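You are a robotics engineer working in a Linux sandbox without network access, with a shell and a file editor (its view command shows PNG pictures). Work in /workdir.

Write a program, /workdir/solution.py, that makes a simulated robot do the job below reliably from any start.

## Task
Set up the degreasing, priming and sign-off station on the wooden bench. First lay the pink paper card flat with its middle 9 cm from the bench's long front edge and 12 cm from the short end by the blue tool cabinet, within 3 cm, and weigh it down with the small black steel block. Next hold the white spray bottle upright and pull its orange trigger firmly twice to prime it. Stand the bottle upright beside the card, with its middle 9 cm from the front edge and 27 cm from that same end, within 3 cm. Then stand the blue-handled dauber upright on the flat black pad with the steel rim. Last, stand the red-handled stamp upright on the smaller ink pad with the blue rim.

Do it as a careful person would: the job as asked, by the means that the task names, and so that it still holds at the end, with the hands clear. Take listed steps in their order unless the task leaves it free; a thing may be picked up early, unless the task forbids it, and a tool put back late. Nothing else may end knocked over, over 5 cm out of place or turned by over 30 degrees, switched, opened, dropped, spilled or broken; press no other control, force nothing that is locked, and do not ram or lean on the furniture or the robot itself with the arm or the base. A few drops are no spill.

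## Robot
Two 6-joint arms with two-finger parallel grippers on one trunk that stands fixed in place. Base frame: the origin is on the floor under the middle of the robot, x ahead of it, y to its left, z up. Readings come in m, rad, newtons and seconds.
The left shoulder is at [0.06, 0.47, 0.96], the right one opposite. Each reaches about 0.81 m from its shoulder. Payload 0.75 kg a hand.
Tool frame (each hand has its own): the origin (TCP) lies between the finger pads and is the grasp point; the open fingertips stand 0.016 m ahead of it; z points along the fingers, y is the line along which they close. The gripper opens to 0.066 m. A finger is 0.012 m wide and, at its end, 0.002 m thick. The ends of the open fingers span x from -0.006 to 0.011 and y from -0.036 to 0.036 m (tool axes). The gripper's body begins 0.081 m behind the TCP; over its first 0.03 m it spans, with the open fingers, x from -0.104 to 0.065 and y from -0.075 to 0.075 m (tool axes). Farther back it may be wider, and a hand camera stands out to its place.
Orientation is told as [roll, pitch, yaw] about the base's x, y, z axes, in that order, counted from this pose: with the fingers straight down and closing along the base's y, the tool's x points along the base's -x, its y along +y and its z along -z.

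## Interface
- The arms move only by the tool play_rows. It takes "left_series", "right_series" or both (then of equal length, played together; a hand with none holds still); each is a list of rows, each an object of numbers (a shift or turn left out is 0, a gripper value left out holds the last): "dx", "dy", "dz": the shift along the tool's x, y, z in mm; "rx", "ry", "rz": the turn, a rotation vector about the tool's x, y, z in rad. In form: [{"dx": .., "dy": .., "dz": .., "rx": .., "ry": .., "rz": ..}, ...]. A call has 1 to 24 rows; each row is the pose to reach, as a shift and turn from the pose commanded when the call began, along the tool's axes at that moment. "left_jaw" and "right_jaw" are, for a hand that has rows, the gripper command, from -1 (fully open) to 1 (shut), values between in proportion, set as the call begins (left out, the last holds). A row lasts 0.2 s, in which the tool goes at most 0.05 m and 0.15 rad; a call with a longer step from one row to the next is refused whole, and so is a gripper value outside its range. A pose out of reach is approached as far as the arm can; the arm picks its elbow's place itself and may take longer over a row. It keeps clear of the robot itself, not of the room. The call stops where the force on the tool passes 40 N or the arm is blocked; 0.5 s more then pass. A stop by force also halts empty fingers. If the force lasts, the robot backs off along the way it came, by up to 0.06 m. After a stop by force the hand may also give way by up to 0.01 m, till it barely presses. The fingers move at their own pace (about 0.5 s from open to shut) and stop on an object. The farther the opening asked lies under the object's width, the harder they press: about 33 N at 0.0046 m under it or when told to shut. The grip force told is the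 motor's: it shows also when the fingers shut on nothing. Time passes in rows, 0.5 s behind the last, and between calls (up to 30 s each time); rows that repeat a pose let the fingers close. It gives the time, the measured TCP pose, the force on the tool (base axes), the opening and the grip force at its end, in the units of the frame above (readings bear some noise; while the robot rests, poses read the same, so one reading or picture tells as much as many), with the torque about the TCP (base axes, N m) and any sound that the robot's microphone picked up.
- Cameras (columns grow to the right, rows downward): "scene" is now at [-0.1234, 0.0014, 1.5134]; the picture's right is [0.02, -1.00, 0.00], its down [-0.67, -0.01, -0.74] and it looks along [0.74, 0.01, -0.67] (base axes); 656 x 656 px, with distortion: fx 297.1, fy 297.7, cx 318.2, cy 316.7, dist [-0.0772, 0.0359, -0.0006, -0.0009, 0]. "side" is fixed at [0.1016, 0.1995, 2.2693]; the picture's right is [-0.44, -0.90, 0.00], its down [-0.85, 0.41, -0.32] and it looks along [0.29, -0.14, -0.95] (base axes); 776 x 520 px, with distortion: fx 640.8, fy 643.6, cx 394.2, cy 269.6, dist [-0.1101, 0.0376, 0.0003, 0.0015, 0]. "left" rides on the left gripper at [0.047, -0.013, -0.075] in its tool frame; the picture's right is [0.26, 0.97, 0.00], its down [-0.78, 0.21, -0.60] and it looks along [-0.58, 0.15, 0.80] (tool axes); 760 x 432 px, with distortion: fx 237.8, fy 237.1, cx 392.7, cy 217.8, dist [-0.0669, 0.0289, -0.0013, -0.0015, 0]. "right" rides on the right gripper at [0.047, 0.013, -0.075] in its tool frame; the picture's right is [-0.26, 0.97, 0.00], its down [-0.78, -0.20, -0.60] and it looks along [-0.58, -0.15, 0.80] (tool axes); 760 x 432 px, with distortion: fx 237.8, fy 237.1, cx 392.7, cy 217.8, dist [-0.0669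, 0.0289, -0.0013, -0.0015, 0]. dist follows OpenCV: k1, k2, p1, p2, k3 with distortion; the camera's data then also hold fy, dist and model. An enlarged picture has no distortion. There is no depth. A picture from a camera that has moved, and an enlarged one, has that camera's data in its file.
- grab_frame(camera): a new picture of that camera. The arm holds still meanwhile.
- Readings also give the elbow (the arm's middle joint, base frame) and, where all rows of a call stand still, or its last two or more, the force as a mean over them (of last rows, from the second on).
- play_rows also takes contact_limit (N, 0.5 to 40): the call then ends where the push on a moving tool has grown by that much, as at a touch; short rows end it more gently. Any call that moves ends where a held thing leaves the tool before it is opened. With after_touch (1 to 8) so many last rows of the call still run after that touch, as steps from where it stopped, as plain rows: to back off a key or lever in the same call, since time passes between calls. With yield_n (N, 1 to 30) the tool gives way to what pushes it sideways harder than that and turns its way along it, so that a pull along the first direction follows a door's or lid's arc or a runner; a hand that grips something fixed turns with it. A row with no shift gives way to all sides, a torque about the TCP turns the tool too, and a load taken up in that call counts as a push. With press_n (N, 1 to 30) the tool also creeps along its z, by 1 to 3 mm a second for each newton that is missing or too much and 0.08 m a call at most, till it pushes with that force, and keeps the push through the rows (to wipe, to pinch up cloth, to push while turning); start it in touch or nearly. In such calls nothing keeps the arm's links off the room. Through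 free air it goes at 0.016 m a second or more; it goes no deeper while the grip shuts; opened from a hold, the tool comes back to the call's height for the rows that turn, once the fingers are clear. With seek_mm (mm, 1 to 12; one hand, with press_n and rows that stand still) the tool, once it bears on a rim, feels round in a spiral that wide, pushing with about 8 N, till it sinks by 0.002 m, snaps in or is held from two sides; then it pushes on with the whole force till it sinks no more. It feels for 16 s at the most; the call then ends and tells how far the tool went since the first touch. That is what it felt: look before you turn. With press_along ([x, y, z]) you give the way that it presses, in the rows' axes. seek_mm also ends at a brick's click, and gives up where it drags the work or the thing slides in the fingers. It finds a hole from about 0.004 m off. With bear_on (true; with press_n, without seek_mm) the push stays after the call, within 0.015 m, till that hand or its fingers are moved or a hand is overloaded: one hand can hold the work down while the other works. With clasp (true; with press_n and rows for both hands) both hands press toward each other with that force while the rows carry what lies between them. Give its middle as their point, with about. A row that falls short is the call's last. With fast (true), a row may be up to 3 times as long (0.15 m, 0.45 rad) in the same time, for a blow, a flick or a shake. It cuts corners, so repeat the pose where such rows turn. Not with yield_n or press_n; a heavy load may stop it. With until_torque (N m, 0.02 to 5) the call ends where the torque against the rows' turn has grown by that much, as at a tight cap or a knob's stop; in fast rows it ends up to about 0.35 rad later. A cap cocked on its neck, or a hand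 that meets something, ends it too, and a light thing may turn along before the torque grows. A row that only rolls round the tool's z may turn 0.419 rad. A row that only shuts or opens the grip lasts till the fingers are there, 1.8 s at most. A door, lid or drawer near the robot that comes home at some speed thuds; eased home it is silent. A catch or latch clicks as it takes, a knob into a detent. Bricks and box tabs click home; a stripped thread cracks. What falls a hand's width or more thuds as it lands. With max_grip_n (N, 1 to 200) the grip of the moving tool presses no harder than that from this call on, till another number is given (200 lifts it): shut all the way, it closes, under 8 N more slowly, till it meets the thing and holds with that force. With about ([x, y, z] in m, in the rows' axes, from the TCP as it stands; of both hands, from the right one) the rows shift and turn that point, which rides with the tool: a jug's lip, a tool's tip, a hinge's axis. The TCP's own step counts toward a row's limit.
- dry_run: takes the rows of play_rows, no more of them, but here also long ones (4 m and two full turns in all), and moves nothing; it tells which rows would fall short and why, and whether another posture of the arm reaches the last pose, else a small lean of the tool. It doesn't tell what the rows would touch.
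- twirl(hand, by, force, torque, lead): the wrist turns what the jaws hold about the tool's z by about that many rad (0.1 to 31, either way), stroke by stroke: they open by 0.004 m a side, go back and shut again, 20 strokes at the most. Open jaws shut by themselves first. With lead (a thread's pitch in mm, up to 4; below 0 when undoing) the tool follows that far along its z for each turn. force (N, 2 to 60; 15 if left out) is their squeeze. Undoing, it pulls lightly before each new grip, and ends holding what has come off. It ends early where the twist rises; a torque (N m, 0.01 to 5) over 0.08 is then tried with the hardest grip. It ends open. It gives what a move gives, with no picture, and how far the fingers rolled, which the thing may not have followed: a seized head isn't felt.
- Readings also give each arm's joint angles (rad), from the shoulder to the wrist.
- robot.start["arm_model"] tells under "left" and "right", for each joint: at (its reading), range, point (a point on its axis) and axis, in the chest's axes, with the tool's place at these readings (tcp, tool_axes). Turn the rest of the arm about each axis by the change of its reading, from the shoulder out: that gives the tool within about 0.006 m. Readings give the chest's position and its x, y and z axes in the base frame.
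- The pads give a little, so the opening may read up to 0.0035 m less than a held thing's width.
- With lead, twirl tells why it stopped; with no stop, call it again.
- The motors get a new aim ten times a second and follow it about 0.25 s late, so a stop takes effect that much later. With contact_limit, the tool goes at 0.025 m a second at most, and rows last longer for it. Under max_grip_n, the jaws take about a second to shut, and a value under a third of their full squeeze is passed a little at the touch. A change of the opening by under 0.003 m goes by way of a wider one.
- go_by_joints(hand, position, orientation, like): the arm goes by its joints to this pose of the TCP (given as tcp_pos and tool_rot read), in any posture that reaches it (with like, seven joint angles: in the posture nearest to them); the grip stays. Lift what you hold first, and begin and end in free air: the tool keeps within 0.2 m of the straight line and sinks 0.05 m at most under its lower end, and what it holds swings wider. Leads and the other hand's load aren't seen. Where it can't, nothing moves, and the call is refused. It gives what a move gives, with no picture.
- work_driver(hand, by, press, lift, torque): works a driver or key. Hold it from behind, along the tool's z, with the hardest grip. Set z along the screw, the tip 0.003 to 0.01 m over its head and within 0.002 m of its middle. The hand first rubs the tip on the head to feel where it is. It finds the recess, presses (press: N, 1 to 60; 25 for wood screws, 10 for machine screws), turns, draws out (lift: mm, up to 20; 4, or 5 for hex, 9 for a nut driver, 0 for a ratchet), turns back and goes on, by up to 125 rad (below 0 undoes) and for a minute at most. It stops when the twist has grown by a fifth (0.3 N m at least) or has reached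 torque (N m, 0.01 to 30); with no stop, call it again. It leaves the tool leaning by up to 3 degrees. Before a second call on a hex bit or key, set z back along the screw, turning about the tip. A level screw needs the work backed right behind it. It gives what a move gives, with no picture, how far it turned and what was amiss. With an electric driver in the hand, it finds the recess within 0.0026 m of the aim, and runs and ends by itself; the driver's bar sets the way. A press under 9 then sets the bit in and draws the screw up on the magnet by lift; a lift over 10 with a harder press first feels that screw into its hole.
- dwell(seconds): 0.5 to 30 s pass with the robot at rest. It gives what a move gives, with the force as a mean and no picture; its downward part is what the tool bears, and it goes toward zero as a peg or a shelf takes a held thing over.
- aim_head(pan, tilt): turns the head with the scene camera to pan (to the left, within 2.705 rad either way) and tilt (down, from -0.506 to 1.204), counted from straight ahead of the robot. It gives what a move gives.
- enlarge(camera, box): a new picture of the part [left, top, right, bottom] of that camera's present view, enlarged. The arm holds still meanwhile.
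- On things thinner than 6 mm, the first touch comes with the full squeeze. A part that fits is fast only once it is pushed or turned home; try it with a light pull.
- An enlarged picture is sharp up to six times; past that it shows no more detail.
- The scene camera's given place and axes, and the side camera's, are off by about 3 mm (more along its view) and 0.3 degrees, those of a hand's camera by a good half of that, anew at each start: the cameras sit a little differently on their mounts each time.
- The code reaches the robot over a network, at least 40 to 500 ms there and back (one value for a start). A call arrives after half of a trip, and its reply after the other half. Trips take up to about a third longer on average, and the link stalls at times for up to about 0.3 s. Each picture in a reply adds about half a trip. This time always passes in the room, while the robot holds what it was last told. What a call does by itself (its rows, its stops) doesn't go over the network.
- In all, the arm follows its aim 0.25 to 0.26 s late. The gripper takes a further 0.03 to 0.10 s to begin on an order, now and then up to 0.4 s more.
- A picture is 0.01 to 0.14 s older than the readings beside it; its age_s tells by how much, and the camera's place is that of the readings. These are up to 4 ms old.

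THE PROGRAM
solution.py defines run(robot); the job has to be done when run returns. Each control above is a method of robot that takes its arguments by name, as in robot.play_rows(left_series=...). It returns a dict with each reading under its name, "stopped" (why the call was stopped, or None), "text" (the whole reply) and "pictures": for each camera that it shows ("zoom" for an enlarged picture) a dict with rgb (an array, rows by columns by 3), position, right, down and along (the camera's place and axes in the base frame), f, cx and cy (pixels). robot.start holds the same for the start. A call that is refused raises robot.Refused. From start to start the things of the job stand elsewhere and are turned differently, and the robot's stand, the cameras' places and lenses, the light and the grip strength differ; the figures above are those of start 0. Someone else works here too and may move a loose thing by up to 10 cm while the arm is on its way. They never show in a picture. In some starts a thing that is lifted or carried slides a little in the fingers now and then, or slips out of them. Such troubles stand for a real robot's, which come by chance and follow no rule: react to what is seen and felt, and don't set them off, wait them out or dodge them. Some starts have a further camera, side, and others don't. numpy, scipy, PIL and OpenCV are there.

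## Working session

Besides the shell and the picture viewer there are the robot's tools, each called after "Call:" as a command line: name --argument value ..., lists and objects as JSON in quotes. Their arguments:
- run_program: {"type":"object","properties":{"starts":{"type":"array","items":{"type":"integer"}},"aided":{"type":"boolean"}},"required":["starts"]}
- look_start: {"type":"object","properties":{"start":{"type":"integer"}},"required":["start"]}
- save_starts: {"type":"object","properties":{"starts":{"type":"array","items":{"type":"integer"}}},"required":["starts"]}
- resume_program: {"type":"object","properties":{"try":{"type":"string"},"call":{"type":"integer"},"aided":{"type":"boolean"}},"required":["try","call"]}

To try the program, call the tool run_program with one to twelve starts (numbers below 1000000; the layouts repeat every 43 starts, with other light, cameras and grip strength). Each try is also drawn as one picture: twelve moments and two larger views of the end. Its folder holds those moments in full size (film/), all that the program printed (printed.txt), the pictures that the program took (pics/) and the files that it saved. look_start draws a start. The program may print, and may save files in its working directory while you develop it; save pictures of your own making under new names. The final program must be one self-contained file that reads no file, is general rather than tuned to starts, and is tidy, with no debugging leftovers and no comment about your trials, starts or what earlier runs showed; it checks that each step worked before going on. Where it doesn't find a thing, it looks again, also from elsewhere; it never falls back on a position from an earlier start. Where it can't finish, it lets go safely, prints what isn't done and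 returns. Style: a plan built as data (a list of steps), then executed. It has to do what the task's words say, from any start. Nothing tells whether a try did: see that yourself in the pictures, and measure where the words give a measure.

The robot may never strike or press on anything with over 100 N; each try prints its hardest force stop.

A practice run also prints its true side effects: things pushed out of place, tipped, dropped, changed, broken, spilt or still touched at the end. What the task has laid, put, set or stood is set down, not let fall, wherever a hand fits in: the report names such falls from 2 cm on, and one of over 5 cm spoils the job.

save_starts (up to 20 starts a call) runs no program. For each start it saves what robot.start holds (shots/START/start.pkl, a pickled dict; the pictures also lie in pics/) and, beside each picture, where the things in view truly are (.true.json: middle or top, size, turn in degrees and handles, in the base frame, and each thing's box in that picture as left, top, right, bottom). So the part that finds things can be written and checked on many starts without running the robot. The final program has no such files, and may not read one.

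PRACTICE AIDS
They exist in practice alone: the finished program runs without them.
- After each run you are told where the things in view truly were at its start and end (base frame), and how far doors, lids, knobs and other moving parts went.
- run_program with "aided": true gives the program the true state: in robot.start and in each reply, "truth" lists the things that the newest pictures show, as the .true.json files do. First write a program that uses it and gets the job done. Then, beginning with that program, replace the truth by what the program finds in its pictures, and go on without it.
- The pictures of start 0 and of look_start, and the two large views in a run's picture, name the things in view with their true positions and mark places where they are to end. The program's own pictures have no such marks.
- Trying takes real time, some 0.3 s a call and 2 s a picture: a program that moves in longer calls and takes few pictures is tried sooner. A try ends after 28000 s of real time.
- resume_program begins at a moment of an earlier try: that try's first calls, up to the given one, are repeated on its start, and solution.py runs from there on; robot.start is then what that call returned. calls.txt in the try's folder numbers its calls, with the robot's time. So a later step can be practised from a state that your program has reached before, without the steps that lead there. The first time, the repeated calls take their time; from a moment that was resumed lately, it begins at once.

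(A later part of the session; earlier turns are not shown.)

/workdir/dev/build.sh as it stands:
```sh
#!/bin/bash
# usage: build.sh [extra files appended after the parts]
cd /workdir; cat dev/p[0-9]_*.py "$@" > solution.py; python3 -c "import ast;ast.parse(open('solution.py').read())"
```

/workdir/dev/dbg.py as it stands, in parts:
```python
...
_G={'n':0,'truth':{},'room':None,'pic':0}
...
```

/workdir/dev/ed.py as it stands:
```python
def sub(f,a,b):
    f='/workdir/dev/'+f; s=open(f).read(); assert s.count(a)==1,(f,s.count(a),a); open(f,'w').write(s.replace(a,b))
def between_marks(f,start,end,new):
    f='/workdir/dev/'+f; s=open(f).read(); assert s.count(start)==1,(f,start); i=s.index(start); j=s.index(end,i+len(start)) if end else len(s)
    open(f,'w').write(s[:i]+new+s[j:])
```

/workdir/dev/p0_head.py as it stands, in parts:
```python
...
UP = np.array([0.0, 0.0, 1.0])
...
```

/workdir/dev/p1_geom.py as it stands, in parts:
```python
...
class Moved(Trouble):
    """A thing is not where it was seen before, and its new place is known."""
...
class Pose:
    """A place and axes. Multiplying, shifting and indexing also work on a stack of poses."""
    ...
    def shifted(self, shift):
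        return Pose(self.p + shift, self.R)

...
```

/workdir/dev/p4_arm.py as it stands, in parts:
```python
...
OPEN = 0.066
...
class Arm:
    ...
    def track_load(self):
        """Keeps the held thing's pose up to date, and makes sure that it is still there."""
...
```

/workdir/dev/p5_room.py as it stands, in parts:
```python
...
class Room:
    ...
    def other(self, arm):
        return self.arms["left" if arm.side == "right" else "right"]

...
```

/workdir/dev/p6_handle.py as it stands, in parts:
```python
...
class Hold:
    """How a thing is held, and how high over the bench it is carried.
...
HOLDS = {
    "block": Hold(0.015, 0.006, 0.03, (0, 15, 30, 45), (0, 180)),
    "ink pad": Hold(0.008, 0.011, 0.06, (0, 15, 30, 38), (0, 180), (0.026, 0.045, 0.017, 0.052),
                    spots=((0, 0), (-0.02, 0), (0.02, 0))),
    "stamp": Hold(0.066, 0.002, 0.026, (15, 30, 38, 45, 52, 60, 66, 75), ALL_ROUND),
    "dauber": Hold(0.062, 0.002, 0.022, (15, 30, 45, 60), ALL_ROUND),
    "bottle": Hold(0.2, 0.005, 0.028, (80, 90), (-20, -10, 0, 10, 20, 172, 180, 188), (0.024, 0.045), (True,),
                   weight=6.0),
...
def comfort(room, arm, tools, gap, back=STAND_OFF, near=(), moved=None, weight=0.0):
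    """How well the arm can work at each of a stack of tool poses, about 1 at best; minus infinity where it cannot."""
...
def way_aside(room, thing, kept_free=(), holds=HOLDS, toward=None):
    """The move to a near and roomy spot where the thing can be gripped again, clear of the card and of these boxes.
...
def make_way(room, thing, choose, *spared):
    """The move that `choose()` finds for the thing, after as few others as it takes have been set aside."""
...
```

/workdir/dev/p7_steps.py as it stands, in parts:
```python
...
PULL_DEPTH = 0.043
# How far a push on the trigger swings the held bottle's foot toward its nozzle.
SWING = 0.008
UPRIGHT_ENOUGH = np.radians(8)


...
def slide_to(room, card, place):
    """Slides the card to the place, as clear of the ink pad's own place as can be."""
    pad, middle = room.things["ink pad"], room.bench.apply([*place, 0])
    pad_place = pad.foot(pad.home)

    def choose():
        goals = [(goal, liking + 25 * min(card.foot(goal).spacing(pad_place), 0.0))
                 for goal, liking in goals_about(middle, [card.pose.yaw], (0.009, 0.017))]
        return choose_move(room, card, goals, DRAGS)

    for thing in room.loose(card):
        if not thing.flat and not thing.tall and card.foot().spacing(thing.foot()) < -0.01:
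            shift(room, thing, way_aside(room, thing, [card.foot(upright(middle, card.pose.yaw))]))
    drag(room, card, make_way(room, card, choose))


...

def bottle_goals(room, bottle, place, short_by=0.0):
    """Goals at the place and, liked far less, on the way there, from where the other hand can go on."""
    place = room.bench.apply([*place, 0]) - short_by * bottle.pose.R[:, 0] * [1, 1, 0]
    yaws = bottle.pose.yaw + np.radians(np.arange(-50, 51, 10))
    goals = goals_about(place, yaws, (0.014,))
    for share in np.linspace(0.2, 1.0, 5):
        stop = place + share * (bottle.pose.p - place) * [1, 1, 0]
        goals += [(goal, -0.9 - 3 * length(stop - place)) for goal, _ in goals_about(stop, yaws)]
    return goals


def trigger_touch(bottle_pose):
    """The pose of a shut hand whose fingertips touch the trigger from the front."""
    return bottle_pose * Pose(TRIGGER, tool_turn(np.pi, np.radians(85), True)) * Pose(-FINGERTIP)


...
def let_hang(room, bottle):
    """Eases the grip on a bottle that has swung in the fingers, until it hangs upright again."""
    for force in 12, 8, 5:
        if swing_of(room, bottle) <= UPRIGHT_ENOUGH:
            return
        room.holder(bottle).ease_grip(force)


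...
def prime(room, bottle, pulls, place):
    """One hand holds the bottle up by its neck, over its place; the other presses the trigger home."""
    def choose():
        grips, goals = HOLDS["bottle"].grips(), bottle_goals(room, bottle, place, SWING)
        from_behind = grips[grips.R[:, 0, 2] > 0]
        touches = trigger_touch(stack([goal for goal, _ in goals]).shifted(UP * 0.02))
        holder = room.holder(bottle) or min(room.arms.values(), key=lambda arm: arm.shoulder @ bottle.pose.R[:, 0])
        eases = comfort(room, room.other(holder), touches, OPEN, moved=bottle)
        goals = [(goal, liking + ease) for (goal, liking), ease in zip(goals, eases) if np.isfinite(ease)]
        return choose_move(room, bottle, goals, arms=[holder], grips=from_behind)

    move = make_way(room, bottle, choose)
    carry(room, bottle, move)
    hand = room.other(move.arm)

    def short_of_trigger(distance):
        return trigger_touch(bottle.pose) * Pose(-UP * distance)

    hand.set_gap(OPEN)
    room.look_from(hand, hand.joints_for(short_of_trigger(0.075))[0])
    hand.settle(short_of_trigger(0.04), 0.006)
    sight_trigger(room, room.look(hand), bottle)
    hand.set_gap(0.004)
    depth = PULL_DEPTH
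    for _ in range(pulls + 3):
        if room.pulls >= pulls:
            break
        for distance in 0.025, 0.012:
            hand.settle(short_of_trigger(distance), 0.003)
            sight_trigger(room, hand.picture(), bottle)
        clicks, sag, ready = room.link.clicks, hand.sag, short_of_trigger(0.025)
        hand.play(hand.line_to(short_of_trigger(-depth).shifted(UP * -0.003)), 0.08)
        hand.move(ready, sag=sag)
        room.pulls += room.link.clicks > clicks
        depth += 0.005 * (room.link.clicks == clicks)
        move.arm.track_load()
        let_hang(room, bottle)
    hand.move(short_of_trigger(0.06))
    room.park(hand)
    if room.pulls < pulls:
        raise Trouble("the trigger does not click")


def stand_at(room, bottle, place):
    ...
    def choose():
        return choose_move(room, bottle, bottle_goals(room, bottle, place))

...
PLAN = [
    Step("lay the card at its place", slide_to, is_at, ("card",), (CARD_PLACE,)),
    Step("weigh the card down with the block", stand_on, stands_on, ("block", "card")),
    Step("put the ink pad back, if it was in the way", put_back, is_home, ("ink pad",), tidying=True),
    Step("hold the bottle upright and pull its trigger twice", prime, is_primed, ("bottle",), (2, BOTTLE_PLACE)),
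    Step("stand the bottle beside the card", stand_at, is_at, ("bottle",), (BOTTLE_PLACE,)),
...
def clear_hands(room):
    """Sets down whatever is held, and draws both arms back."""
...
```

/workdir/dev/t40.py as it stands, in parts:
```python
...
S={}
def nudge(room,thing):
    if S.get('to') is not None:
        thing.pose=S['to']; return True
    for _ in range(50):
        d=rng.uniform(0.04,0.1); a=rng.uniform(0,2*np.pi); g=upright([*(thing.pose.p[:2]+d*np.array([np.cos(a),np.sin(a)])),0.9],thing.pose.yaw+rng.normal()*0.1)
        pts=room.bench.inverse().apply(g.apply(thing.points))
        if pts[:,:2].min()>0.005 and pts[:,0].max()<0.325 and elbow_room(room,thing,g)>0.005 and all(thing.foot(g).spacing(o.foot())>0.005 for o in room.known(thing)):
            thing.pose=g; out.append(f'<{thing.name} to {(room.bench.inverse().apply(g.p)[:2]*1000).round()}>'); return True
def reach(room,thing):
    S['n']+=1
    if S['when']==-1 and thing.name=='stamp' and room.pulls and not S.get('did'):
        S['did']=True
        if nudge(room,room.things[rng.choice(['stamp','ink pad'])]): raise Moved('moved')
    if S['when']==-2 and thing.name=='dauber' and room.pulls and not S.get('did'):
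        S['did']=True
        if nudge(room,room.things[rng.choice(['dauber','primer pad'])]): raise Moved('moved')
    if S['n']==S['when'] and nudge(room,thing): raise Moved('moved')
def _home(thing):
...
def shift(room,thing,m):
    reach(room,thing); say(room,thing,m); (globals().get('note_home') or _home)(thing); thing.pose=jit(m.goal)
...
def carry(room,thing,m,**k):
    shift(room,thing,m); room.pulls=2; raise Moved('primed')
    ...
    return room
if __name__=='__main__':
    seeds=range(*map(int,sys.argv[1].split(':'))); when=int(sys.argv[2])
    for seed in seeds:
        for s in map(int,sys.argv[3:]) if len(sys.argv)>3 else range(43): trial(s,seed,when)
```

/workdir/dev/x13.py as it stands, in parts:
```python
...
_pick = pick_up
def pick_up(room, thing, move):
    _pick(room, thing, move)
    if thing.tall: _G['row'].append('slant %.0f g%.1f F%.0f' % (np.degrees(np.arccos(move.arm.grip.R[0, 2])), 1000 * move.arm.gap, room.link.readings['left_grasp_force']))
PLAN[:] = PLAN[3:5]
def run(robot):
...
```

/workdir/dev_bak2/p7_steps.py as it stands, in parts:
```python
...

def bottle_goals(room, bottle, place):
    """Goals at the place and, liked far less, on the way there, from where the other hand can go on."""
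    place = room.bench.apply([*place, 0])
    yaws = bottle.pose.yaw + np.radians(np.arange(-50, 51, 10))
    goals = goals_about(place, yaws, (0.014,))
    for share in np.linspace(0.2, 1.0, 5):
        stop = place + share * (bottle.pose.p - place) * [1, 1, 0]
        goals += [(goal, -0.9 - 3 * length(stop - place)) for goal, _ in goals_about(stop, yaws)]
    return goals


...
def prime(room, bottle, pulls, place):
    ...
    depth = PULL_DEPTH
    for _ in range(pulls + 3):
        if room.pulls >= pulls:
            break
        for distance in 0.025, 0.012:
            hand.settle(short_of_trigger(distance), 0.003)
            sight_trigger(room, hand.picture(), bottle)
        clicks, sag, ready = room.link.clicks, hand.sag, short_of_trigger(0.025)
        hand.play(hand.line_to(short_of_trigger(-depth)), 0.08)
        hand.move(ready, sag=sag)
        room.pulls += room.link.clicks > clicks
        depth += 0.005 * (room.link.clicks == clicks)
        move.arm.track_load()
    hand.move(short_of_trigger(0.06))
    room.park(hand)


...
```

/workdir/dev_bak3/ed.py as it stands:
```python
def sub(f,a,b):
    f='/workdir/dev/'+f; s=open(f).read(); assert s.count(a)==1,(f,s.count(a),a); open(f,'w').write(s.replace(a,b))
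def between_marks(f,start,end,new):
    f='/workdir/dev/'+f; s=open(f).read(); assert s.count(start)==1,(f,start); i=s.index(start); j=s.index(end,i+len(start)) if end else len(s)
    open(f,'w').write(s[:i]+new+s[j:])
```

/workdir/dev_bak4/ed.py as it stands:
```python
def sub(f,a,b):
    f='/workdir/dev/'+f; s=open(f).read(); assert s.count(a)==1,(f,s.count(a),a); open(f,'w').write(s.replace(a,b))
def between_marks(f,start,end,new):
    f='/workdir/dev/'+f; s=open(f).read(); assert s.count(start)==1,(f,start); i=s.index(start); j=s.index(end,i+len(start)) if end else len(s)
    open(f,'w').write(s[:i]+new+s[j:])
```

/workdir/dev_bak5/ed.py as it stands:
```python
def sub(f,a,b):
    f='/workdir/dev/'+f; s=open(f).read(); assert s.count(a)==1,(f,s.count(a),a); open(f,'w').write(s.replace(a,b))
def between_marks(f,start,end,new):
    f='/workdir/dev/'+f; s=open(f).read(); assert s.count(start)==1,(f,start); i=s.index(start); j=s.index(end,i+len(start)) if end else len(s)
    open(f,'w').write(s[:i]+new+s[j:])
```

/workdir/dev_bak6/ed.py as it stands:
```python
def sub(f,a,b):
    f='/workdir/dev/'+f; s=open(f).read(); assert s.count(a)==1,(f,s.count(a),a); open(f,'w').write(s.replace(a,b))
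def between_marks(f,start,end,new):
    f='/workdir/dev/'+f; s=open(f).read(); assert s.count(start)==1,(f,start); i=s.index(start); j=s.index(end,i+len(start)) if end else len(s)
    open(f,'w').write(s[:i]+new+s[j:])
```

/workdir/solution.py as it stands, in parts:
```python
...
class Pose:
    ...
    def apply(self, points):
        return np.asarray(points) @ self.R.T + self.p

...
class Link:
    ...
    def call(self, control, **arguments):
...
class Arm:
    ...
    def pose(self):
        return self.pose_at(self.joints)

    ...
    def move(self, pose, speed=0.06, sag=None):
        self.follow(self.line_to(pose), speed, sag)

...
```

View /workdir/m.png

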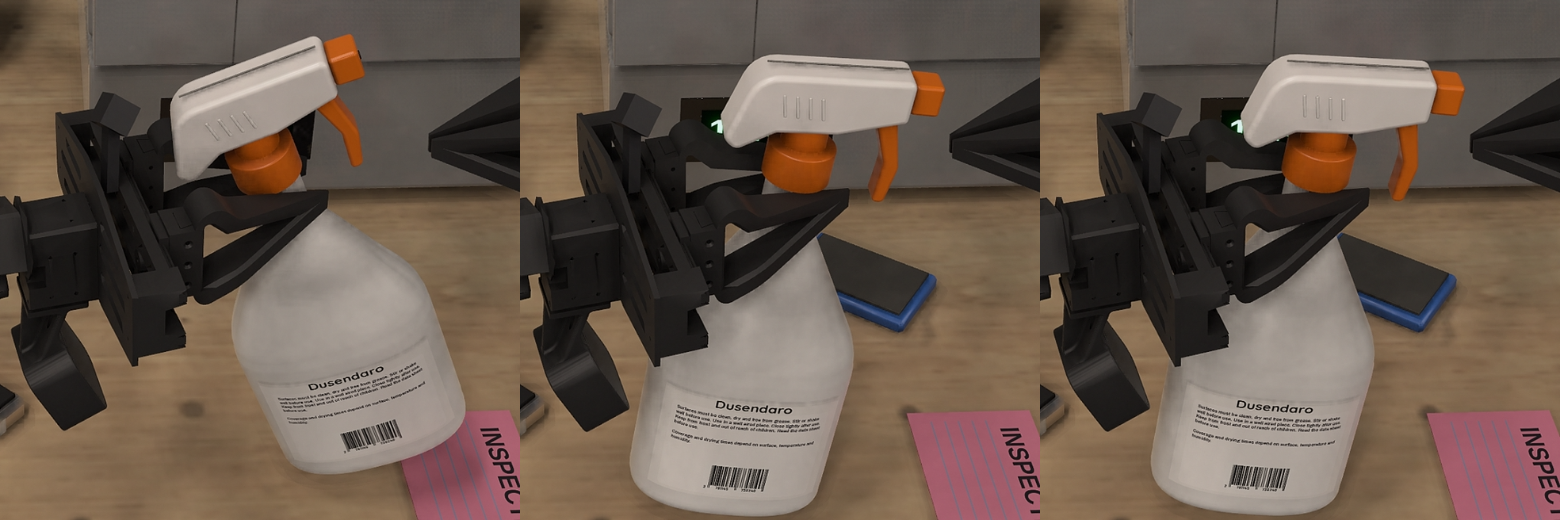

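```bash
cd /workdir; sed -i 's/^HEIGHTS = .*/HEIGHTS = (0.207, 0.204, 0.21, 0.207)/; s/^PLAN\[:\] = PLAN\[3:5\]/PLAN[:] = PLAN[3:5]; PLAN[0].details = (2, (0.08, 0.37)); PLAN[1].details = ((0.08, 0.37),)/' dev/x13.py
python3 - <<'E'
exec(open('/workdir/dev/ed.py').read())
sub('x13.py','''    _pick(room, thing, move)
''','''    y0 = room.link.call("grab_frame", camera="scene")['truth']
    _pick(room, thing, move)
    y1 = room.link.call("grab_frame", camera="scene")['truth']
    b0, b1 = ([t for t in y if t['name'] == 'spray bottle'][0] for y in (y0, y1))
    _G['row'].append('h%.0f dyaw %.0f t%s' % (1000 * (move.arm.pose.apply(move.hold.contact)[2] - b1['foot_top_z'][0]), b1['yaw'] - b0['yaw'], b1.get('tilt')))
''')
E
bash dev/build.sh dev/dbg.py dev/x13.py && (cd /tmp/ld && python3 -c "import runpy; print(runpy.run_path('/workdir/solution.py')['HEIGHTS'])")
```

```text
(0.207, 0.204, 0.21, 0.207)
```

Call:
run_program --starts '[246,141,135,124,133]' --aided true

```text
start 246: the program ran to its end; ended at 243 s after 225 calls; force stops 0; side effects: none; picture: runs/056_start246/film.png
truly, at the start (base frame, m): index card middle [0.43, -0.243, 0.901], turned -180.0 degrees; fitting bench top top [0.73, 0.75, 0.9], turned -90.0 degrees; setting block middle [0.419, -0.429, 0.912], turned -149.0 degrees; spray bottle middle [0.404, -0.086, 1.035], turned 90.0 degrees; spray bottle trigger middle [0.404, -0.122, 1.125], turned to -0.0 degrees (shut 0.0, open 20.0); primer dauber middle [0.442, 0.313, 0.942], turned -180.0 degrees; primer pad middle [0.492, 0.078, 0.909], turned -43.0 degrees; rubber stamp middle [0.527, -0.38, 0.939], turned 61.0 degrees; ink pad middle [0.616, -0.198, 0.907], turned 54.0 degrees; plastic cup middle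 [0.5, 0.46, 0.95], turned -180.0 degrees; kitchen scale tare button middle [0.464, 0.625, 0.919], slid to -0.0 (shut 0.0, open 0.002); adhesive nozzle middle [0.64, 0.405, 0.93], turned -180.0 degrees; kitchen scale middle [0.55, 0.68, 0.909], turned -90.0 degrees; adhesive nozzle middle [0.67, 0.485, 0.93], turned -180.0 degrees; sponge middle [0.7, 0.3, 0.916]; adhesive nozzle middle [0.745, 0.43, 0.93], turned -180.0 degrees
truly, at the end (base frame, m): index card middle [0.43, -0.243, 0.901], turned -180.0 degrees; fitting bench top top [0.73, 0.75, 0.9], turned -90.0 degrees; setting block middle [0.419, -0.429, 0.912], turned -149.0 degrees; spray bottle middle [0.473, -0.074, 1.035], turned 74.0 degrees; spray bottle trigger middle [0.462, -0.109, 1.125], turned to -0.0 degrees (shut 0.0, open 20.0); primer dauber middle [0.442, 0.313, 0.942], turned -180.0 degrees; primer pad middle [0.492, 0.078, 0.909], turned -43.0 degrees; rubber stamp middle [0.527, -0.38, 0.939], turned 61.0 degrees; ink pad middle [0.616, -0.198, 0.907], turned 54.0 degrees; kitchen scale tare button middle [0.464, 0.625, 0.919], slid to -0.0 (shut 0.0, open 0.002); plastic cup middle [0.5, 0.46, 0.95], turned -180.0 degrees; kitchen scale middle [0.55, 0.68, 0.909], turned -90.0 degrees
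truly, parts that move: spray bottle trigger turns from 0 (shut) to 20 (open) degrees: -0 at the start, -0 to 20 on the way, -0 at the end; kitchen scale tare button slides from 0 (shut) to 2 (open) mm: -0 at the start, -0 to -0 on the way, -0 at the end; warming oven door turns from 0 (shut) to 110 (open) degrees: 0 at the start, 0 to 0 on the way, 0 at the end; right fitting bench drawer slides from 0 (shut) to 465 (open) mm: 0 at the start, 0 to 0 on the way, 0 at the end; warming oven heat dial turns from 0 (shut) to 270 (open) degrees: -0 at the start, -0 to -0 on the way, -0 at the end
0.207 | h206 dyaw 0 t1 | slant 0 g31.3 F32 | in 4/20.0 | saw 0 true 3 g31.6 | in 4/20.0 | saw 0 true 3 g31.6 | 
0.204 | h203 dyaw -1 t0 | slant 0 g30.6 F32 | in 2/20.0 | saw 2 true 2 g30.5 | in 2/20.0 | saw 2 true 2 g30.5 | 
0.21 | h210 dyaw -1 t0 | slant 20 g31.2 F32 | in 2/20.0 | saw 0 true 2 g29.9 | in 2/20.0 | saw 0 true 2 g29.8 | 
0.207 | h206 dyaw -1 t0 | slant 20 g31.5 F32 | in 2/20.0 | saw 2 true 2 g29.8 | in 0/20.0 | saw 0 true 0 g29.7 |

start 141: the program ran to its end; ended at 314 s after 260 calls; force stops 0; side effects: none; picture: runs/056_start141/film.png
truly, at the start (base frame, m): index card middle [0.431, -0.214, 0.901], turned -180.0 degrees; fitting bench top top [0.73, 0.8, 0.9], turned -90.0 degrees; setting block middle [0.466, -0.381, 0.912], turned 107.0 degrees; spray bottle middle [0.44, -0.043, 1.035], turned 90.0 degrees; spray bottle trigger middle [0.44, -0.079, 1.125], turned to -0.0 degrees (shut 0.0, open 20.0); primer dauber middle [0.501, 0.254, 0.942], turned 130.0 degrees; primer pad middle [0.508, 0.112, 0.909], turned -80.0 degrees; rubber stamp middle [0.598, -0.354, 0.939], turned 121.0 degrees; ink pad middle [0.563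, -0.238, 0.907], turned 174.0 degrees; plastic cup middle [0.5, 0.51, 0.95], turned -180.0 degrees; kitchen scale tare button middle [0.464, 0.675, 0.919], slid to -0.0 (shut 0.0, open 0.002); adhesive nozzle middle [0.64, 0.455, 0.93], turned -180.0 degrees; adhesive nozzle middle [0.67, 0.535, 0.93], turned -180.0 degrees; kitchen scale middle [0.55, 0.73, 0.909], turned -90.0 degrees; sponge middle [0.7, 0.35, 0.916]; adhesive nozzle middle [0.745, 0.48, 0.93], turned -180.0 degrees
truly, at the end (base frame, m): index card middle [0.431, -0.214, 0.901], turned -180.0 degrees; fitting bench top top [0.73, 0.8, 0.9], turned -90.0 degrees; setting block middle [0.466, -0.381, 0.912], turned 107.0 degrees; spray bottle middle [0.463, -0.018, 1.035], turned 68.0 degrees; spray bottle trigger middle [0.449, -0.052, 1.125], turned to -0.0 degrees (shut 0.0, open 20.0); primer dauber middle [0.501, 0.254, 0.942], turned 130.0 degrees; primer pad middle [0.508, 0.112, 0.909], turned -80.0 degrees; rubber stamp middle [0.598, -0.354, 0.939], turned 121.0 degrees; ink pad middle [0.563, -0.238, 0.907], turned 174.0 degrees; plastic cup middle [0.5, 0.51, 0.95], turned -180.0 degrees; kitchen scale tare button middle [0.464, 0.675, 0.919], slid to -0.0 (shut 0.0, open 0.002); kitchen scale middle [0.55, 0.73, 0.909], turned -90.0 degrees; adhesive nozzle middle [0.64, 0.455, 0.93], turned -180.0 degrees
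truly, parts that move: spray bottle trigger turns from 0 (shut) to 20 (open) degrees: -0 at the start, -0 to 20 on the way, -0 at the end; kitchen scale tare button slides from 0 (shut) to 2 (open) mm: -0 at the start, -0 to -0 on the way, -0 at the end; warming oven door turns from 0 (shut) to 110 (open) degrees: 0 at the start, 0 to 0 on the way, 0 at the end; right fitting bench drawer slides from 0 (shut) to 465 (open) mm: 0 at the start, 0 to 0 on the way, 0 at the end; warming oven heat dial turns from 0 (shut) to 270 (open) degrees: -0 at the start, -0 to -0 on the way, -0 at the end
0.207 | h206 dyaw 0 t0 | slant 0 g32.1 F21 | in 4/20.0 | saw 0 true 4 g28.3 | in 3/20.0 | saw 0 true 3 g28.3 | 
0.204 | h206 dyaw 0 t0 | slant 1 g31.7 F21 | in 4/20.0 | saw 2 true 1 g29.3 | in 5/20.0 | saw 4 true 1 g28.8 | h203 dyaw 0 t0 | slant 20 g32.6 F21 | 
0.21 | h208 dyaw 0 t0 | slant 20 g32.1 F21 | in 1/20.0 | saw 4 true 1 g28.8 | in 2/20.0 | saw 4 true 1 g28.8 | h210 dyaw 0 t0 | slant 20 g31.7 F21 | 
0.207 | h208 dyaw 0 t0 | slant 20 g31.9 F21 | in 3/20.0 | saw 0 true 2 g29.3 | in 2/18.7 | saw 2 true 1 g29.3 |

start 135: the program ran to its end; ended at 369 s after 239 calls; force stops 0; side effects: card doesn't lie flat; picture: runs/056_start135/film.png
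truly, at the start (base frame, m): index card middle [0.456, -0.005, 0.901], turned 180.0 degrees; fitting bench top top [0.73, 0.9, 0.9], turned -90.0 degrees; setting block middle [0.495, -0.278, 0.912], turned 165.0 degrees; spray bottle middle [0.498, 0.101, 1.035], turned 90.0 degrees; spray bottle trigger middle [0.498, 0.065, 1.125], turned to -0.0 degrees (shut 0.0, open 20.0); primer dauber middle [0.493, 0.5, 0.942], turned -115.0 degrees; primer pad middle [0.474, 0.284, 0.909], turned 160.0 degrees; rubber stamp middle [0.614, -0.228, 0.939], turned -39.0 degrees; ink pad middle [0.478, -0.165, 0.907], turned -140.0 degrees; warming oven door middle [0.711, -0.084, 1.215], turned to 0.0 degrees (shut 0.0, open 110.0)
truly, at the end (base frame, m): index card middle [0.456, -0.004, 0.909], turned 180.0 degrees; fitting bench top top [0.73, 0.9, 0.9], turned -90.0 degrees; setting block middle [0.495, -0.278, 0.912], turned 165.0 degrees; spray bottle middle [0.466, 0.071, 1.035], turned 65.0 degrees; spray bottle trigger middle [0.45, 0.04, 1.126], turned to -0.0 degrees (shut 0.0, open 20.0); primer dauber middle [0.493, 0.5, 0.942], turned -115.0 degrees; primer pad middle [0.474, 0.284, 0.909], turned 160.0 degrees; rubber stamp middle [0.614, -0.228, 0.939], turned -39.0 degrees; ink pad middle [0.478, -0.165, 0.907], turned -140.0 degrees; plastic cup middle [0.5, 0.61, 0.95], turned 180.0 degrees; kitchen scale tare button middle [0.464, 0.775, 0.919], slid to -0.0 (shut 0.0, open 0.002); adhesive nozzle middle [0.64, 0.555, 0.93], turned 180.0 degrees
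truly, parts that move: spray bottle trigger turns from 0 (shut) to 20 (open) degrees: -0 at the start, -0 to 20 on the way, -0 at the end; warming oven door turns from 0 (shut) to 110 (open) degrees: 0 at the start, 0 to 0 on the way, 0 at the end; kitchen scale tare button slides from 0 (shut) to 2 (open) mm: -0 at the start, -0 to -0 on the way, -0 at the end; right fitting bench drawer slides from 0 (shut) to 465 (open) mm: 0 at the start, 0 to 0 on the way, 0 at the end; warming oven heat dial turns from 0 (shut) to 270 (open) degrees: -0 at the start, -0 to -0 on the way, -0 at the end
0.207 | h205 dyaw 0 t0 | slant 0 g32.1 F33 | in 2/20.0 | saw 0 true 2 g30.1 | in 2/20.0 | saw 0 true 2 g30.0 | 
0.204 | h205 dyaw 0 t1 | slant 0 g30.2 F33 | in 5/20.0 | saw 2 true 4 g29.2 | in 5/20.0 | saw 2 true 3 g29.2 | 
0.21 | h210 dyaw 0 t0 | slant 20 g32.4 F33 | in 1/20.0 | saw 0 true 1 g32.4 | in 1/20.0 | saw 0 true 1 g32.4 | 
0.207 | h208 dyaw 0 t1 | slant 20 g32.1 F32 | in 3/20.0 | saw 4 true 3 g32.1 | in 3/20.0 | saw 4 true 3 g31.9 |

start 124: the program ran to its end; ended at 279 s after 245 calls; force stops 0; side effects: none; picture: runs/056_start124/film.png
truly, at the start (base frame, m): index card middle [0.509, -0.088, 0.901], turned 180.0 degrees; fitting bench top top [0.78, 0.85, 0.9], turned -90.0 degrees; setting block middle [0.48, -0.32, 0.912], turned 180.0 degrees; spray bottle middle [0.505, 0.026, 1.035], turned 90.0 degrees; spray bottle trigger middle [0.505, -0.01, 1.125], turned to -0.0 degrees (shut 0.0, open 20.0); primer dauber middle [0.487, 0.31, 0.942], turned -64.0 degrees; primer pad middle [0.513, 0.168, 0.909], turned 114.0 degrees; rubber stamp middle [0.566, -0.299, 0.939], turned -94.0 degrees; ink pad middle [0.542, -0.2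, 0.907], turned 17.0 degrees
truly, at the end (base frame, m): index card middle [0.509, -0.088, 0.901], turned 180.0 degrees; fitting bench top top [0.78, 0.85, 0.9], turned -90.0 degrees; setting block middle [0.48, -0.32, 0.912], turned 180.0 degrees; spray bottle middle [0.515, 0.015, 1.035], turned 78.0 degrees; spray bottle trigger middle [0.507, -0.021, 1.125], turned to -0.0 degrees (shut 0.0, open 20.0); primer dauber middle [0.487, 0.31, 0.942], turned -64.0 degrees; primer pad middle [0.513, 0.168, 0.909], turned 114.0 degrees; rubber stamp middle [0.566, -0.299, 0.939], turned -94.0 degrees; ink pad middle [0.542, -0.2, 0.907], turned 17.0 degrees; plastic cup middle [0.55, 0.56, 0.95], turned 180.0 degrees; kitchen scale tare button middle [0.514, 0.725, 0.919], slid to -0.0 (shut 0.0, open 0.002)
truly, parts that move: spray bottle trigger turns from 0 (shut) to 20 (open) degrees: -0 at the start, -0 to 20 on the way, -0 at the end; kitchen scale tare button slides from 0 (shut) to 2 (open) mm: -0 at the start, -0 to -0 on the way, -0 at the end; right fitting bench drawer slides from 0 (shut) to 465 (open) mm: 0 at the start, 0 to 0 on the way, 0 at the end; warming oven door turns from 0 (shut) to 110 (open) degrees: 0 at the start, 0 to 0 on the way, 0 at the end; warming oven heat dial turns from 0 (shut) to 270 (open) degrees: -0 at the start, -0 to -0 on the way, -0 at the end
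0.207 | h208 dyaw 0 t0 | slant 0 g29.2 F23 | in 1/20.0 | saw 0 true 0 g29.2 | in 0/20.0 | saw 0 true 0 g29.2 | 
0.204 | h203 dyaw 0 t1 | slant 20 g26.1 F23 | in 8/20.0 | saw 2 true 4 g26.2 | in 8/20.0 | saw 4 true 4 g26.2 | 
0.21 | h210 dyaw -1 t0 | slant 20 g29.5 F23 | in 1/20.0 | saw 2 true 1 g29.4 | in 1/20.0 | saw 0 true 1 g29.3 | 
0.207 | h206 dyaw -1 t0 | slant 20 g29.3 F23 | in 1/20.0 | saw 0 true 1 g29.2 | in 1/20.0 | saw 0 true 1 g29.2 | h207 dyaw 0 t0 | slant 20 g29.7 F23 |

start 133: the program ran to its end; ended at 248 s after 220 calls; force stops 0; side effects: none; picture: runs/056_start133/film.png
truly, at the start (base frame, m): index card middle [0.498, -0.083, 0.901], turned 180.0 degrees; fitting bench top top [0.78, 0.85, 0.9], turned -90.0 degrees; setting block middle [0.48, -0.32, 0.912], turned 180.0 degrees; spray bottle middle [0.549, 0.03, 1.035], turned 90.0 degrees; spray bottle trigger middle [0.549, -0.006, 1.125], turned to -0.0 degrees (shut 0.0, open 20.0); primer dauber middle [0.477, 0.299, 0.942], turned -64.0 degrees; primer pad middle [0.56, 0.226, 0.909], turned -93.0 degrees; rubber stamp middle [0.721, -0.313, 0.939], turned -128.0 degrees; ink pad middle [0.548, -0.237, 0.907], turned -78.0 degrees
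truly, at the end (base frame, m): index card middle [0.498, -0.083, 0.901], turned 180.0 degrees; fitting bench top top [0.78, 0.85, 0.9], turned -90.0 degrees; setting block middle [0.48, -0.32, 0.912], turned 180.0 degrees; spray bottle middle [0.525, 0.022, 1.035], turned 63.0 degrees; spray bottle trigger middle [0.508, -0.01, 1.125], turned to -0.0 degrees (shut 0.0, open 20.0); primer dauber middle [0.477, 0.299, 0.942], turned -64.0 degrees; primer pad middle [0.56, 0.226, 0.909], turned -93.0 degrees; rubber stamp middle [0.721, -0.313, 0.939], turned -128.0 degrees; ink pad middle [0.548, -0.237, 0.907], turned -78.0 degrees; plastic cup middle [0.55, 0.56, 0.95], turned 180.0 degrees; kitchen scale tare button middle [0.514, 0.725, 0.919], slid to -0.0 (shut 0.0, open 0.002)
truly, parts that move: spray bottle trigger turns from 0 (shut) to 20 (open) degrees: -0 at the start, -0 to 20 on the way, -0 at the end; kitchen scale tare button slides from 0 (shut) to 2 (open) mm: -0 at the start, -0 to -0 on the way, -0 at the end; right fitting bench drawer slides from 0 (shut) to 465 (open) mm: 0 at the start, 0 to 0 on the way, 0 at the end; warming oven door turns from 0 (shut) to 110 (open) degrees: 0 at the start, 0 to 0 on the way, 0 at the end; warming oven heat dial turns from 0 (shut) to 270 (open) degrees: -0 at the start, -0 to -0 on the way, -0 at the end
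0.207 | h205 dyaw 0 t0 | slant 20 g31.3 F28 | in 2/20.0 | saw 2 true 2 g31.3 | in 2/20.0 | saw 2 true 2 g31.3 | 
0.204 | h203 dyaw 0 t0 | slant 20 g31.3 F28 | in 1/20.0 | saw 0 true 1 g31.3 | in 2/20.0 | saw 2 true 2 g31.3 | 
0.21 | h209 dyaw 0 t1 | slant 20 g31.1 F28 | in 2/20.0 | saw 2 true 2 g30.2 | in 2/20.0 | saw 2 true 2 g29.9 | 
0.207 | h208 dyaw 0 t0 | slant 20 g29.7 F28 | in 1/20.0 | saw 0 true 2 g29.7 | in 2/20.0 | saw 2 true 1 g29.7 |
```

```bash
cd /workdir; python3 - <<'E'
exec(open('dev/ed.py').read())
sub('p6_handle.py','''Hold(0.2, 0.005, 0.028, (80, 90)''','''Hold(0.208, 0.005, 0.031, (80, 90)''')
sub('p7_steps.py','''# How far a push on the trigger swings the held bottle's foot toward its nozzle.
SWING = 0.008
UPRIGHT_ENOUGH = np.radians(8)
''','''UPRIGHT_ENOUGH = np.radians(11)
''')
sub('p7_steps.py','''def bottle_goals(room, bottle, place, short_by=0.0):''','''def bottle_goals(room, bottle, place):''')
sub('p7_steps.py','''room.bench.apply([*place, 0]) - short_by * bottle.pose.R[:, 0] * [1, 1, 0]''','''room.bench.apply([*place, 0])''')
sub('p7_steps.py','''bottle_goals(room, bottle, place, SWING)''','''bottle_goals(room, bottle, place)''')
sub('p7_steps.py','''short_of_trigger(-depth).shifted(UP * -0.003))''','''short_of_trigger(-depth))''')
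sub('p7_steps.py','''    for force in 12, 8, 5:''','''    for force in 12, 8:''')
sub('p7_steps.py','''"""One hand holds the bottle up by its neck, over its place; the other presses the trigger home."""''','''"""One hand holds the bottle up by its collar, over its place; the other presses the trigger home.

    The collar is level with the push, which therefore hardly swings the bottle.
    """''')
E
(python3 dev/t40.py 50:51 99 $(seq 0 21) > /tmp/r_a.txt 2>&1 & python3 dev/t40.py 50:51 99 $(seq 22 42) > /tmp/r_b.txt 2>&1; wait); cat /tmp/r_a.txt /tmp/r_b.txt | awk '{print $1}' | sort | uniq -c; cat /tmp/r_a.txt /tmp/r_b.txt | python3 -c "
import sys,re
for l in sys.stdin:
    p=l.split(); print(p[0],p[1],' | '.join(x.strip() for x in l.split('|') if 'bott' in x), '' if '{' not in l else l[l.index('{'):].strip())"
```

```text
     43 ok
ok 0 bott l h-89 t90T (90,270) 
ok 1 bott l h-71 t90T (80,280) 
ok 2 bott l h-91 t80T (90,270) 
ok 3 bott l h-72 t90T (90,270) 
ok 4 bott l h-72 t90T (80,280) 
ok 5 bott l h-70 t90T (70,350) | bott r h83 t90T (90,270) 
ok 6 bott l h-90 t90T (90,270) 
ok 7 bott l h-90 t90T (90,270) 
ok 8 bott l h-68 t90T (42,368) | bott r h85 t90T (90,270) 
ok 9 bott l h-86 t90T (63,364) | bott r h89 t90T (90,270) 
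ok 10 bott l h-67 t90T (90,270) 
ok 11 bott l h-65 t90T (80,280) 
ok 12 bott l h-67 t90T (80,280) 
ok 13 bott l h-91 t90T (84,368) | bott r h89 t90T (90,270) 
ok 14 bott l h-89 t90T (90,270) 
ok 15 bott l h-69 t90T (75,331) | bott r h83 t90T (90,270) 
ok 16 bott l h-83 t90T (90,270) 
ok 17 bott l h-93 t90T (90,270) 
ok 18 bott l h-68 t90T (99,365) | bott r h99 t90T (100,260) 
ok 19 bott l h-71 t90T (90,270) 
ok 20 bott l h-77 t90T (90,270) 
ok 21 bott l h-89 t90T (90,270) 
ok 22 bott l h-70 t90T (96,359) | bott r h85 t90T (100,280) 
ok 23 bott l h-90 t90T (90,270) 
ok 24 bott l h-65 t90T (90,270) 
ok 25 bott l h-78 t90T (80,361) | bott r h83 t90T (90,270) 
ok 26 bott l h-69 t90T (90,270) 
ok 27 bott l h-90 t90T (90,270) 
ok 28 bott l h-99 t90T (90,270) 
ok 29 bott l h-73 t90T (80,280) 
ok 30 bott l h-88 t90T (90,270) 
ok 31 bott l h-92 t90T (36,349) | bott r h94 t90T (90,270) 
ok 32 bott l h-66 t90T (90,270) 
ok 33 bott l h-89 t90T (90,270) 
ok 34 bott l h-89 t90T (90,270) 
ok 35 bott l h-67 t90T (90,270) 
ok 36 bott l h-88 t90T (90,270) 
ok 37 bott l h-73 t90T (87,364) | bott r h74 t90T (90,270) 
ok 38 bott l h-71 t90T (90,284) 
ok 39 bott l h-70 t90T (80,280) 
ok 40 bott l h-96 t90T (90,270) 
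ok 41 bott l h-87 t90T (90,270) 
ok 42 bott l h-90 t90T (90,270) 
```

```bash
cd /workdir; python3 - <<'E'
exec(open('dev/ed.py').read())
sub('t40.py','''    if S['n']==S['when'] and''','''    if S['when']==-3 and thing.name=='bottle' and not S.get('did'):
        S['did']=True
        if nudge(room,thing): raise Moved('moved')
    if S['n']==S['when'] and''')
sub('t40.py','''if __name__=='__main__':
''','''if __name__=='__main__':
    import os
    if os.environ.get('HS'): HOLDS['bottle'].headings=eval(os.environ['HS'])
    if os.environ.get('HH'): HOLDS['bottle'].height=eval(os.environ['HH'])
''')
E
(timeout 560 python3 dev/t40.py 60:61 -3 > /tmp/r_a.txt 2>&1 & timeout 560 python3 dev/t40.py 61:62 -3 > /tmp/r_b.txt 2>&1; wait); cat /tmp/r_a.txt /tmp/r_b.txt | awk '{print $1}' | sort | uniq -c; grep -h BAD /tmp/r_a.txt /tmp/r_b.txt | cut -c1-330
```

```text
      2 BAD
     84 ok
BAD 15 60 -3 6s stam r h-33 t38T (200,60) | DRAG | card r h22 t30b (90,120) | bloc r h0 t0b (90,118) | <bottle to [ 97. 244.]> ['bottle', 'bottle', 'dauber', 'stamp'] {'no way was found to move the bottle': 4} 
BAD 8 61 -3 5s stam r h-15 t52T (220,80) | DRAG | card r h70 t30b (90,120) | bloc r h0 t0b (90,119) | <bottle to [ 69. 299.]> ['bottle', 'bottle', 'dauber', 'stamp'] {'no way was found to move the bottle': 4} 
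```

```bash
cd /workdir; HS="(-30,-20,-10,0,10,20,30,172,180,188)" python3 dev/t40.py 60:61 -3 15 | cut -c1-300;  HS="(-30,-20,-10,0,10,20,30,172,180,188)" python3 dev/t40.py 61:62 -3 8 | cut -c1-300
python3 - <<'E'
exec(open('dev/ed.py').read())
sub('p7_steps.py','''        holder = room.holder(bottle) or min(room.arms.values(), key=lambda arm: arm.shoulder @ bottle.pose.R[:, 0])
        eases = comfort(room, room.other(holder), touches, OPEN, moved=bottle)
''','''        eases = comfort(room, hand, touches, OPEN, moved=bottle)
''')
sub('p7_steps.py','''    move = make_way(room, bottle, choose)
    carry(room, bottle, move)
    hand = room.other(move.arm)

    def short_of_trigger(distance):
        return trigger_touch(bottle.pose) * Pose(-UP * distance)

''','''    def short_of_trigger(distance):
        return trigger_touch(bottle.pose) * Pose(-UP * distance)

    holder = room.holder(bottle) or min(room.arms.values(), key=lambda arm: arm.shoulder @ bottle.pose.R[:, 0])
    hand = room.other(holder)
    try:
        move = make_way(room, bottle, choose)
    except NoWay:
        shift(room, bottle, way_aside(room, bottle, toward=holder.shoulder))
        clear_hands(room)
        move = make_way(room, bottle, choose)
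    carry(room, bottle, move)
''')
sub('p7_steps.py','''        move.arm.track_load()
        let_hang''','''        holder.track_load()
        let_hang''')
sub('p7_steps.py','''    The collar is level with the push, which therefore hardly swings the bottle.
''','''    The collar is level with the push, which therefore hardly swings the bottle.
    If the hand behind the bottle cannot reach it, the bottle is first brought nearer.
''')
E
python3 dev/t40.py 60:61 -3 15 | cut -c1-400;  python3 dev/t40.py 61:62 -3 8 | cut -c1-400
```

```text
BAD 15 60 -3 6s stam r h-33 t38T (200,60) | DRAG | card r h22 t30b (90,120) | bloc r h0 t0b (90,118) | <bottle to [ 97. 244.]> ['bottle', 'bottle', 'dauber', 'stamp'] {'no way was found to move the bottle': 4} 
BAD 8 61 -3 5s stam r h-15 t52T (220,80) | DRAG | card r h70 t30b (90,120) | bloc r h0 t0b (90,119) | <bottle to [ 69. 299.]> ['bottle', 'bottle', 'dauber', 'stamp'] {'no way was found to move the bottle': 4} 
ok  15 60 -3 9s stam r h-33 t38T (200,60) | DRAG | card r h22 t30b (90,120) | bloc r h0 t0b (90,118) | <bottle to [ 97. 244.]> | bott r h80 t90T (60,460) | bott l h-70 t90T (78,346) | bott r h85 t90T (90,270) | daub l h5 t30T (100,674) | stam r h64 t60T (257,235)   
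ok  8 61 -3 8s stam r h-15 t52T (220,80) | DRAG | card r h70 t30b (90,120) | bloc r h0 t0b (90,119) | <bottle to [ 69. 299.]> | bott r h88 t90T (60,380) | bott l h-73 t90T (56,381) | bott r h85 t90T (90,270) | daub l h-70 t45T (94,602) | stam r h57 t60T (254,216)   
```

```bash
cd /workdir; python3 - <<'E'
exec(open('dev/ed.py').read())
sub('p7_steps.py','''    holder = room.holder(bottle) or min(''','''    holder = min(''')
s=open('dev/x13.py').read()
s=s[:s.index('PLAN[:] = PLAN[3:5]')].replace("import os\n","").replace("HEIGHTS = (0.207, 0.204, 0.21, 0.207)\n","_G['row'] = []\n")
s=s.replace('''    y0 = room.link''','''    if not thing.tall: return _pick(room, thing, move)
    y0 = room.link''')
s+='''_sd = set_down
def set_down(room, arm, goal=None):
    thing = arm.held
    if thing.tall:
        b = [t for t in room.link.call("grab_frame", camera="scene")['truth'] if t['name'] == 'spray bottle']
        if b: _G['row'].append('down: h%.0f z%.0f t%s' % (1000 * (arm.pose.apply(HOLDS['bottle'].contact)[2] - b[0]['foot_top_z'][0]), 1000 * (b[0]['foot_top_z'][0] - 0.9), b[0].get('tilt')))
    _sd(room, arm, goal)
_run2 = run
def run(robot):
    _run2(robot); print(*_G['row'], sep=' | ')
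'''
open('dev/x14.py','w').write(s)
E
bash dev/build.sh dev/dbg.py dev/x14.py && (cd /tmp/ld && python3 -c "import runpy; print(runpy.run_path('/workdir/solution.py')['run'])")
```

```text
<function run at 0x7fde2d088720>
```

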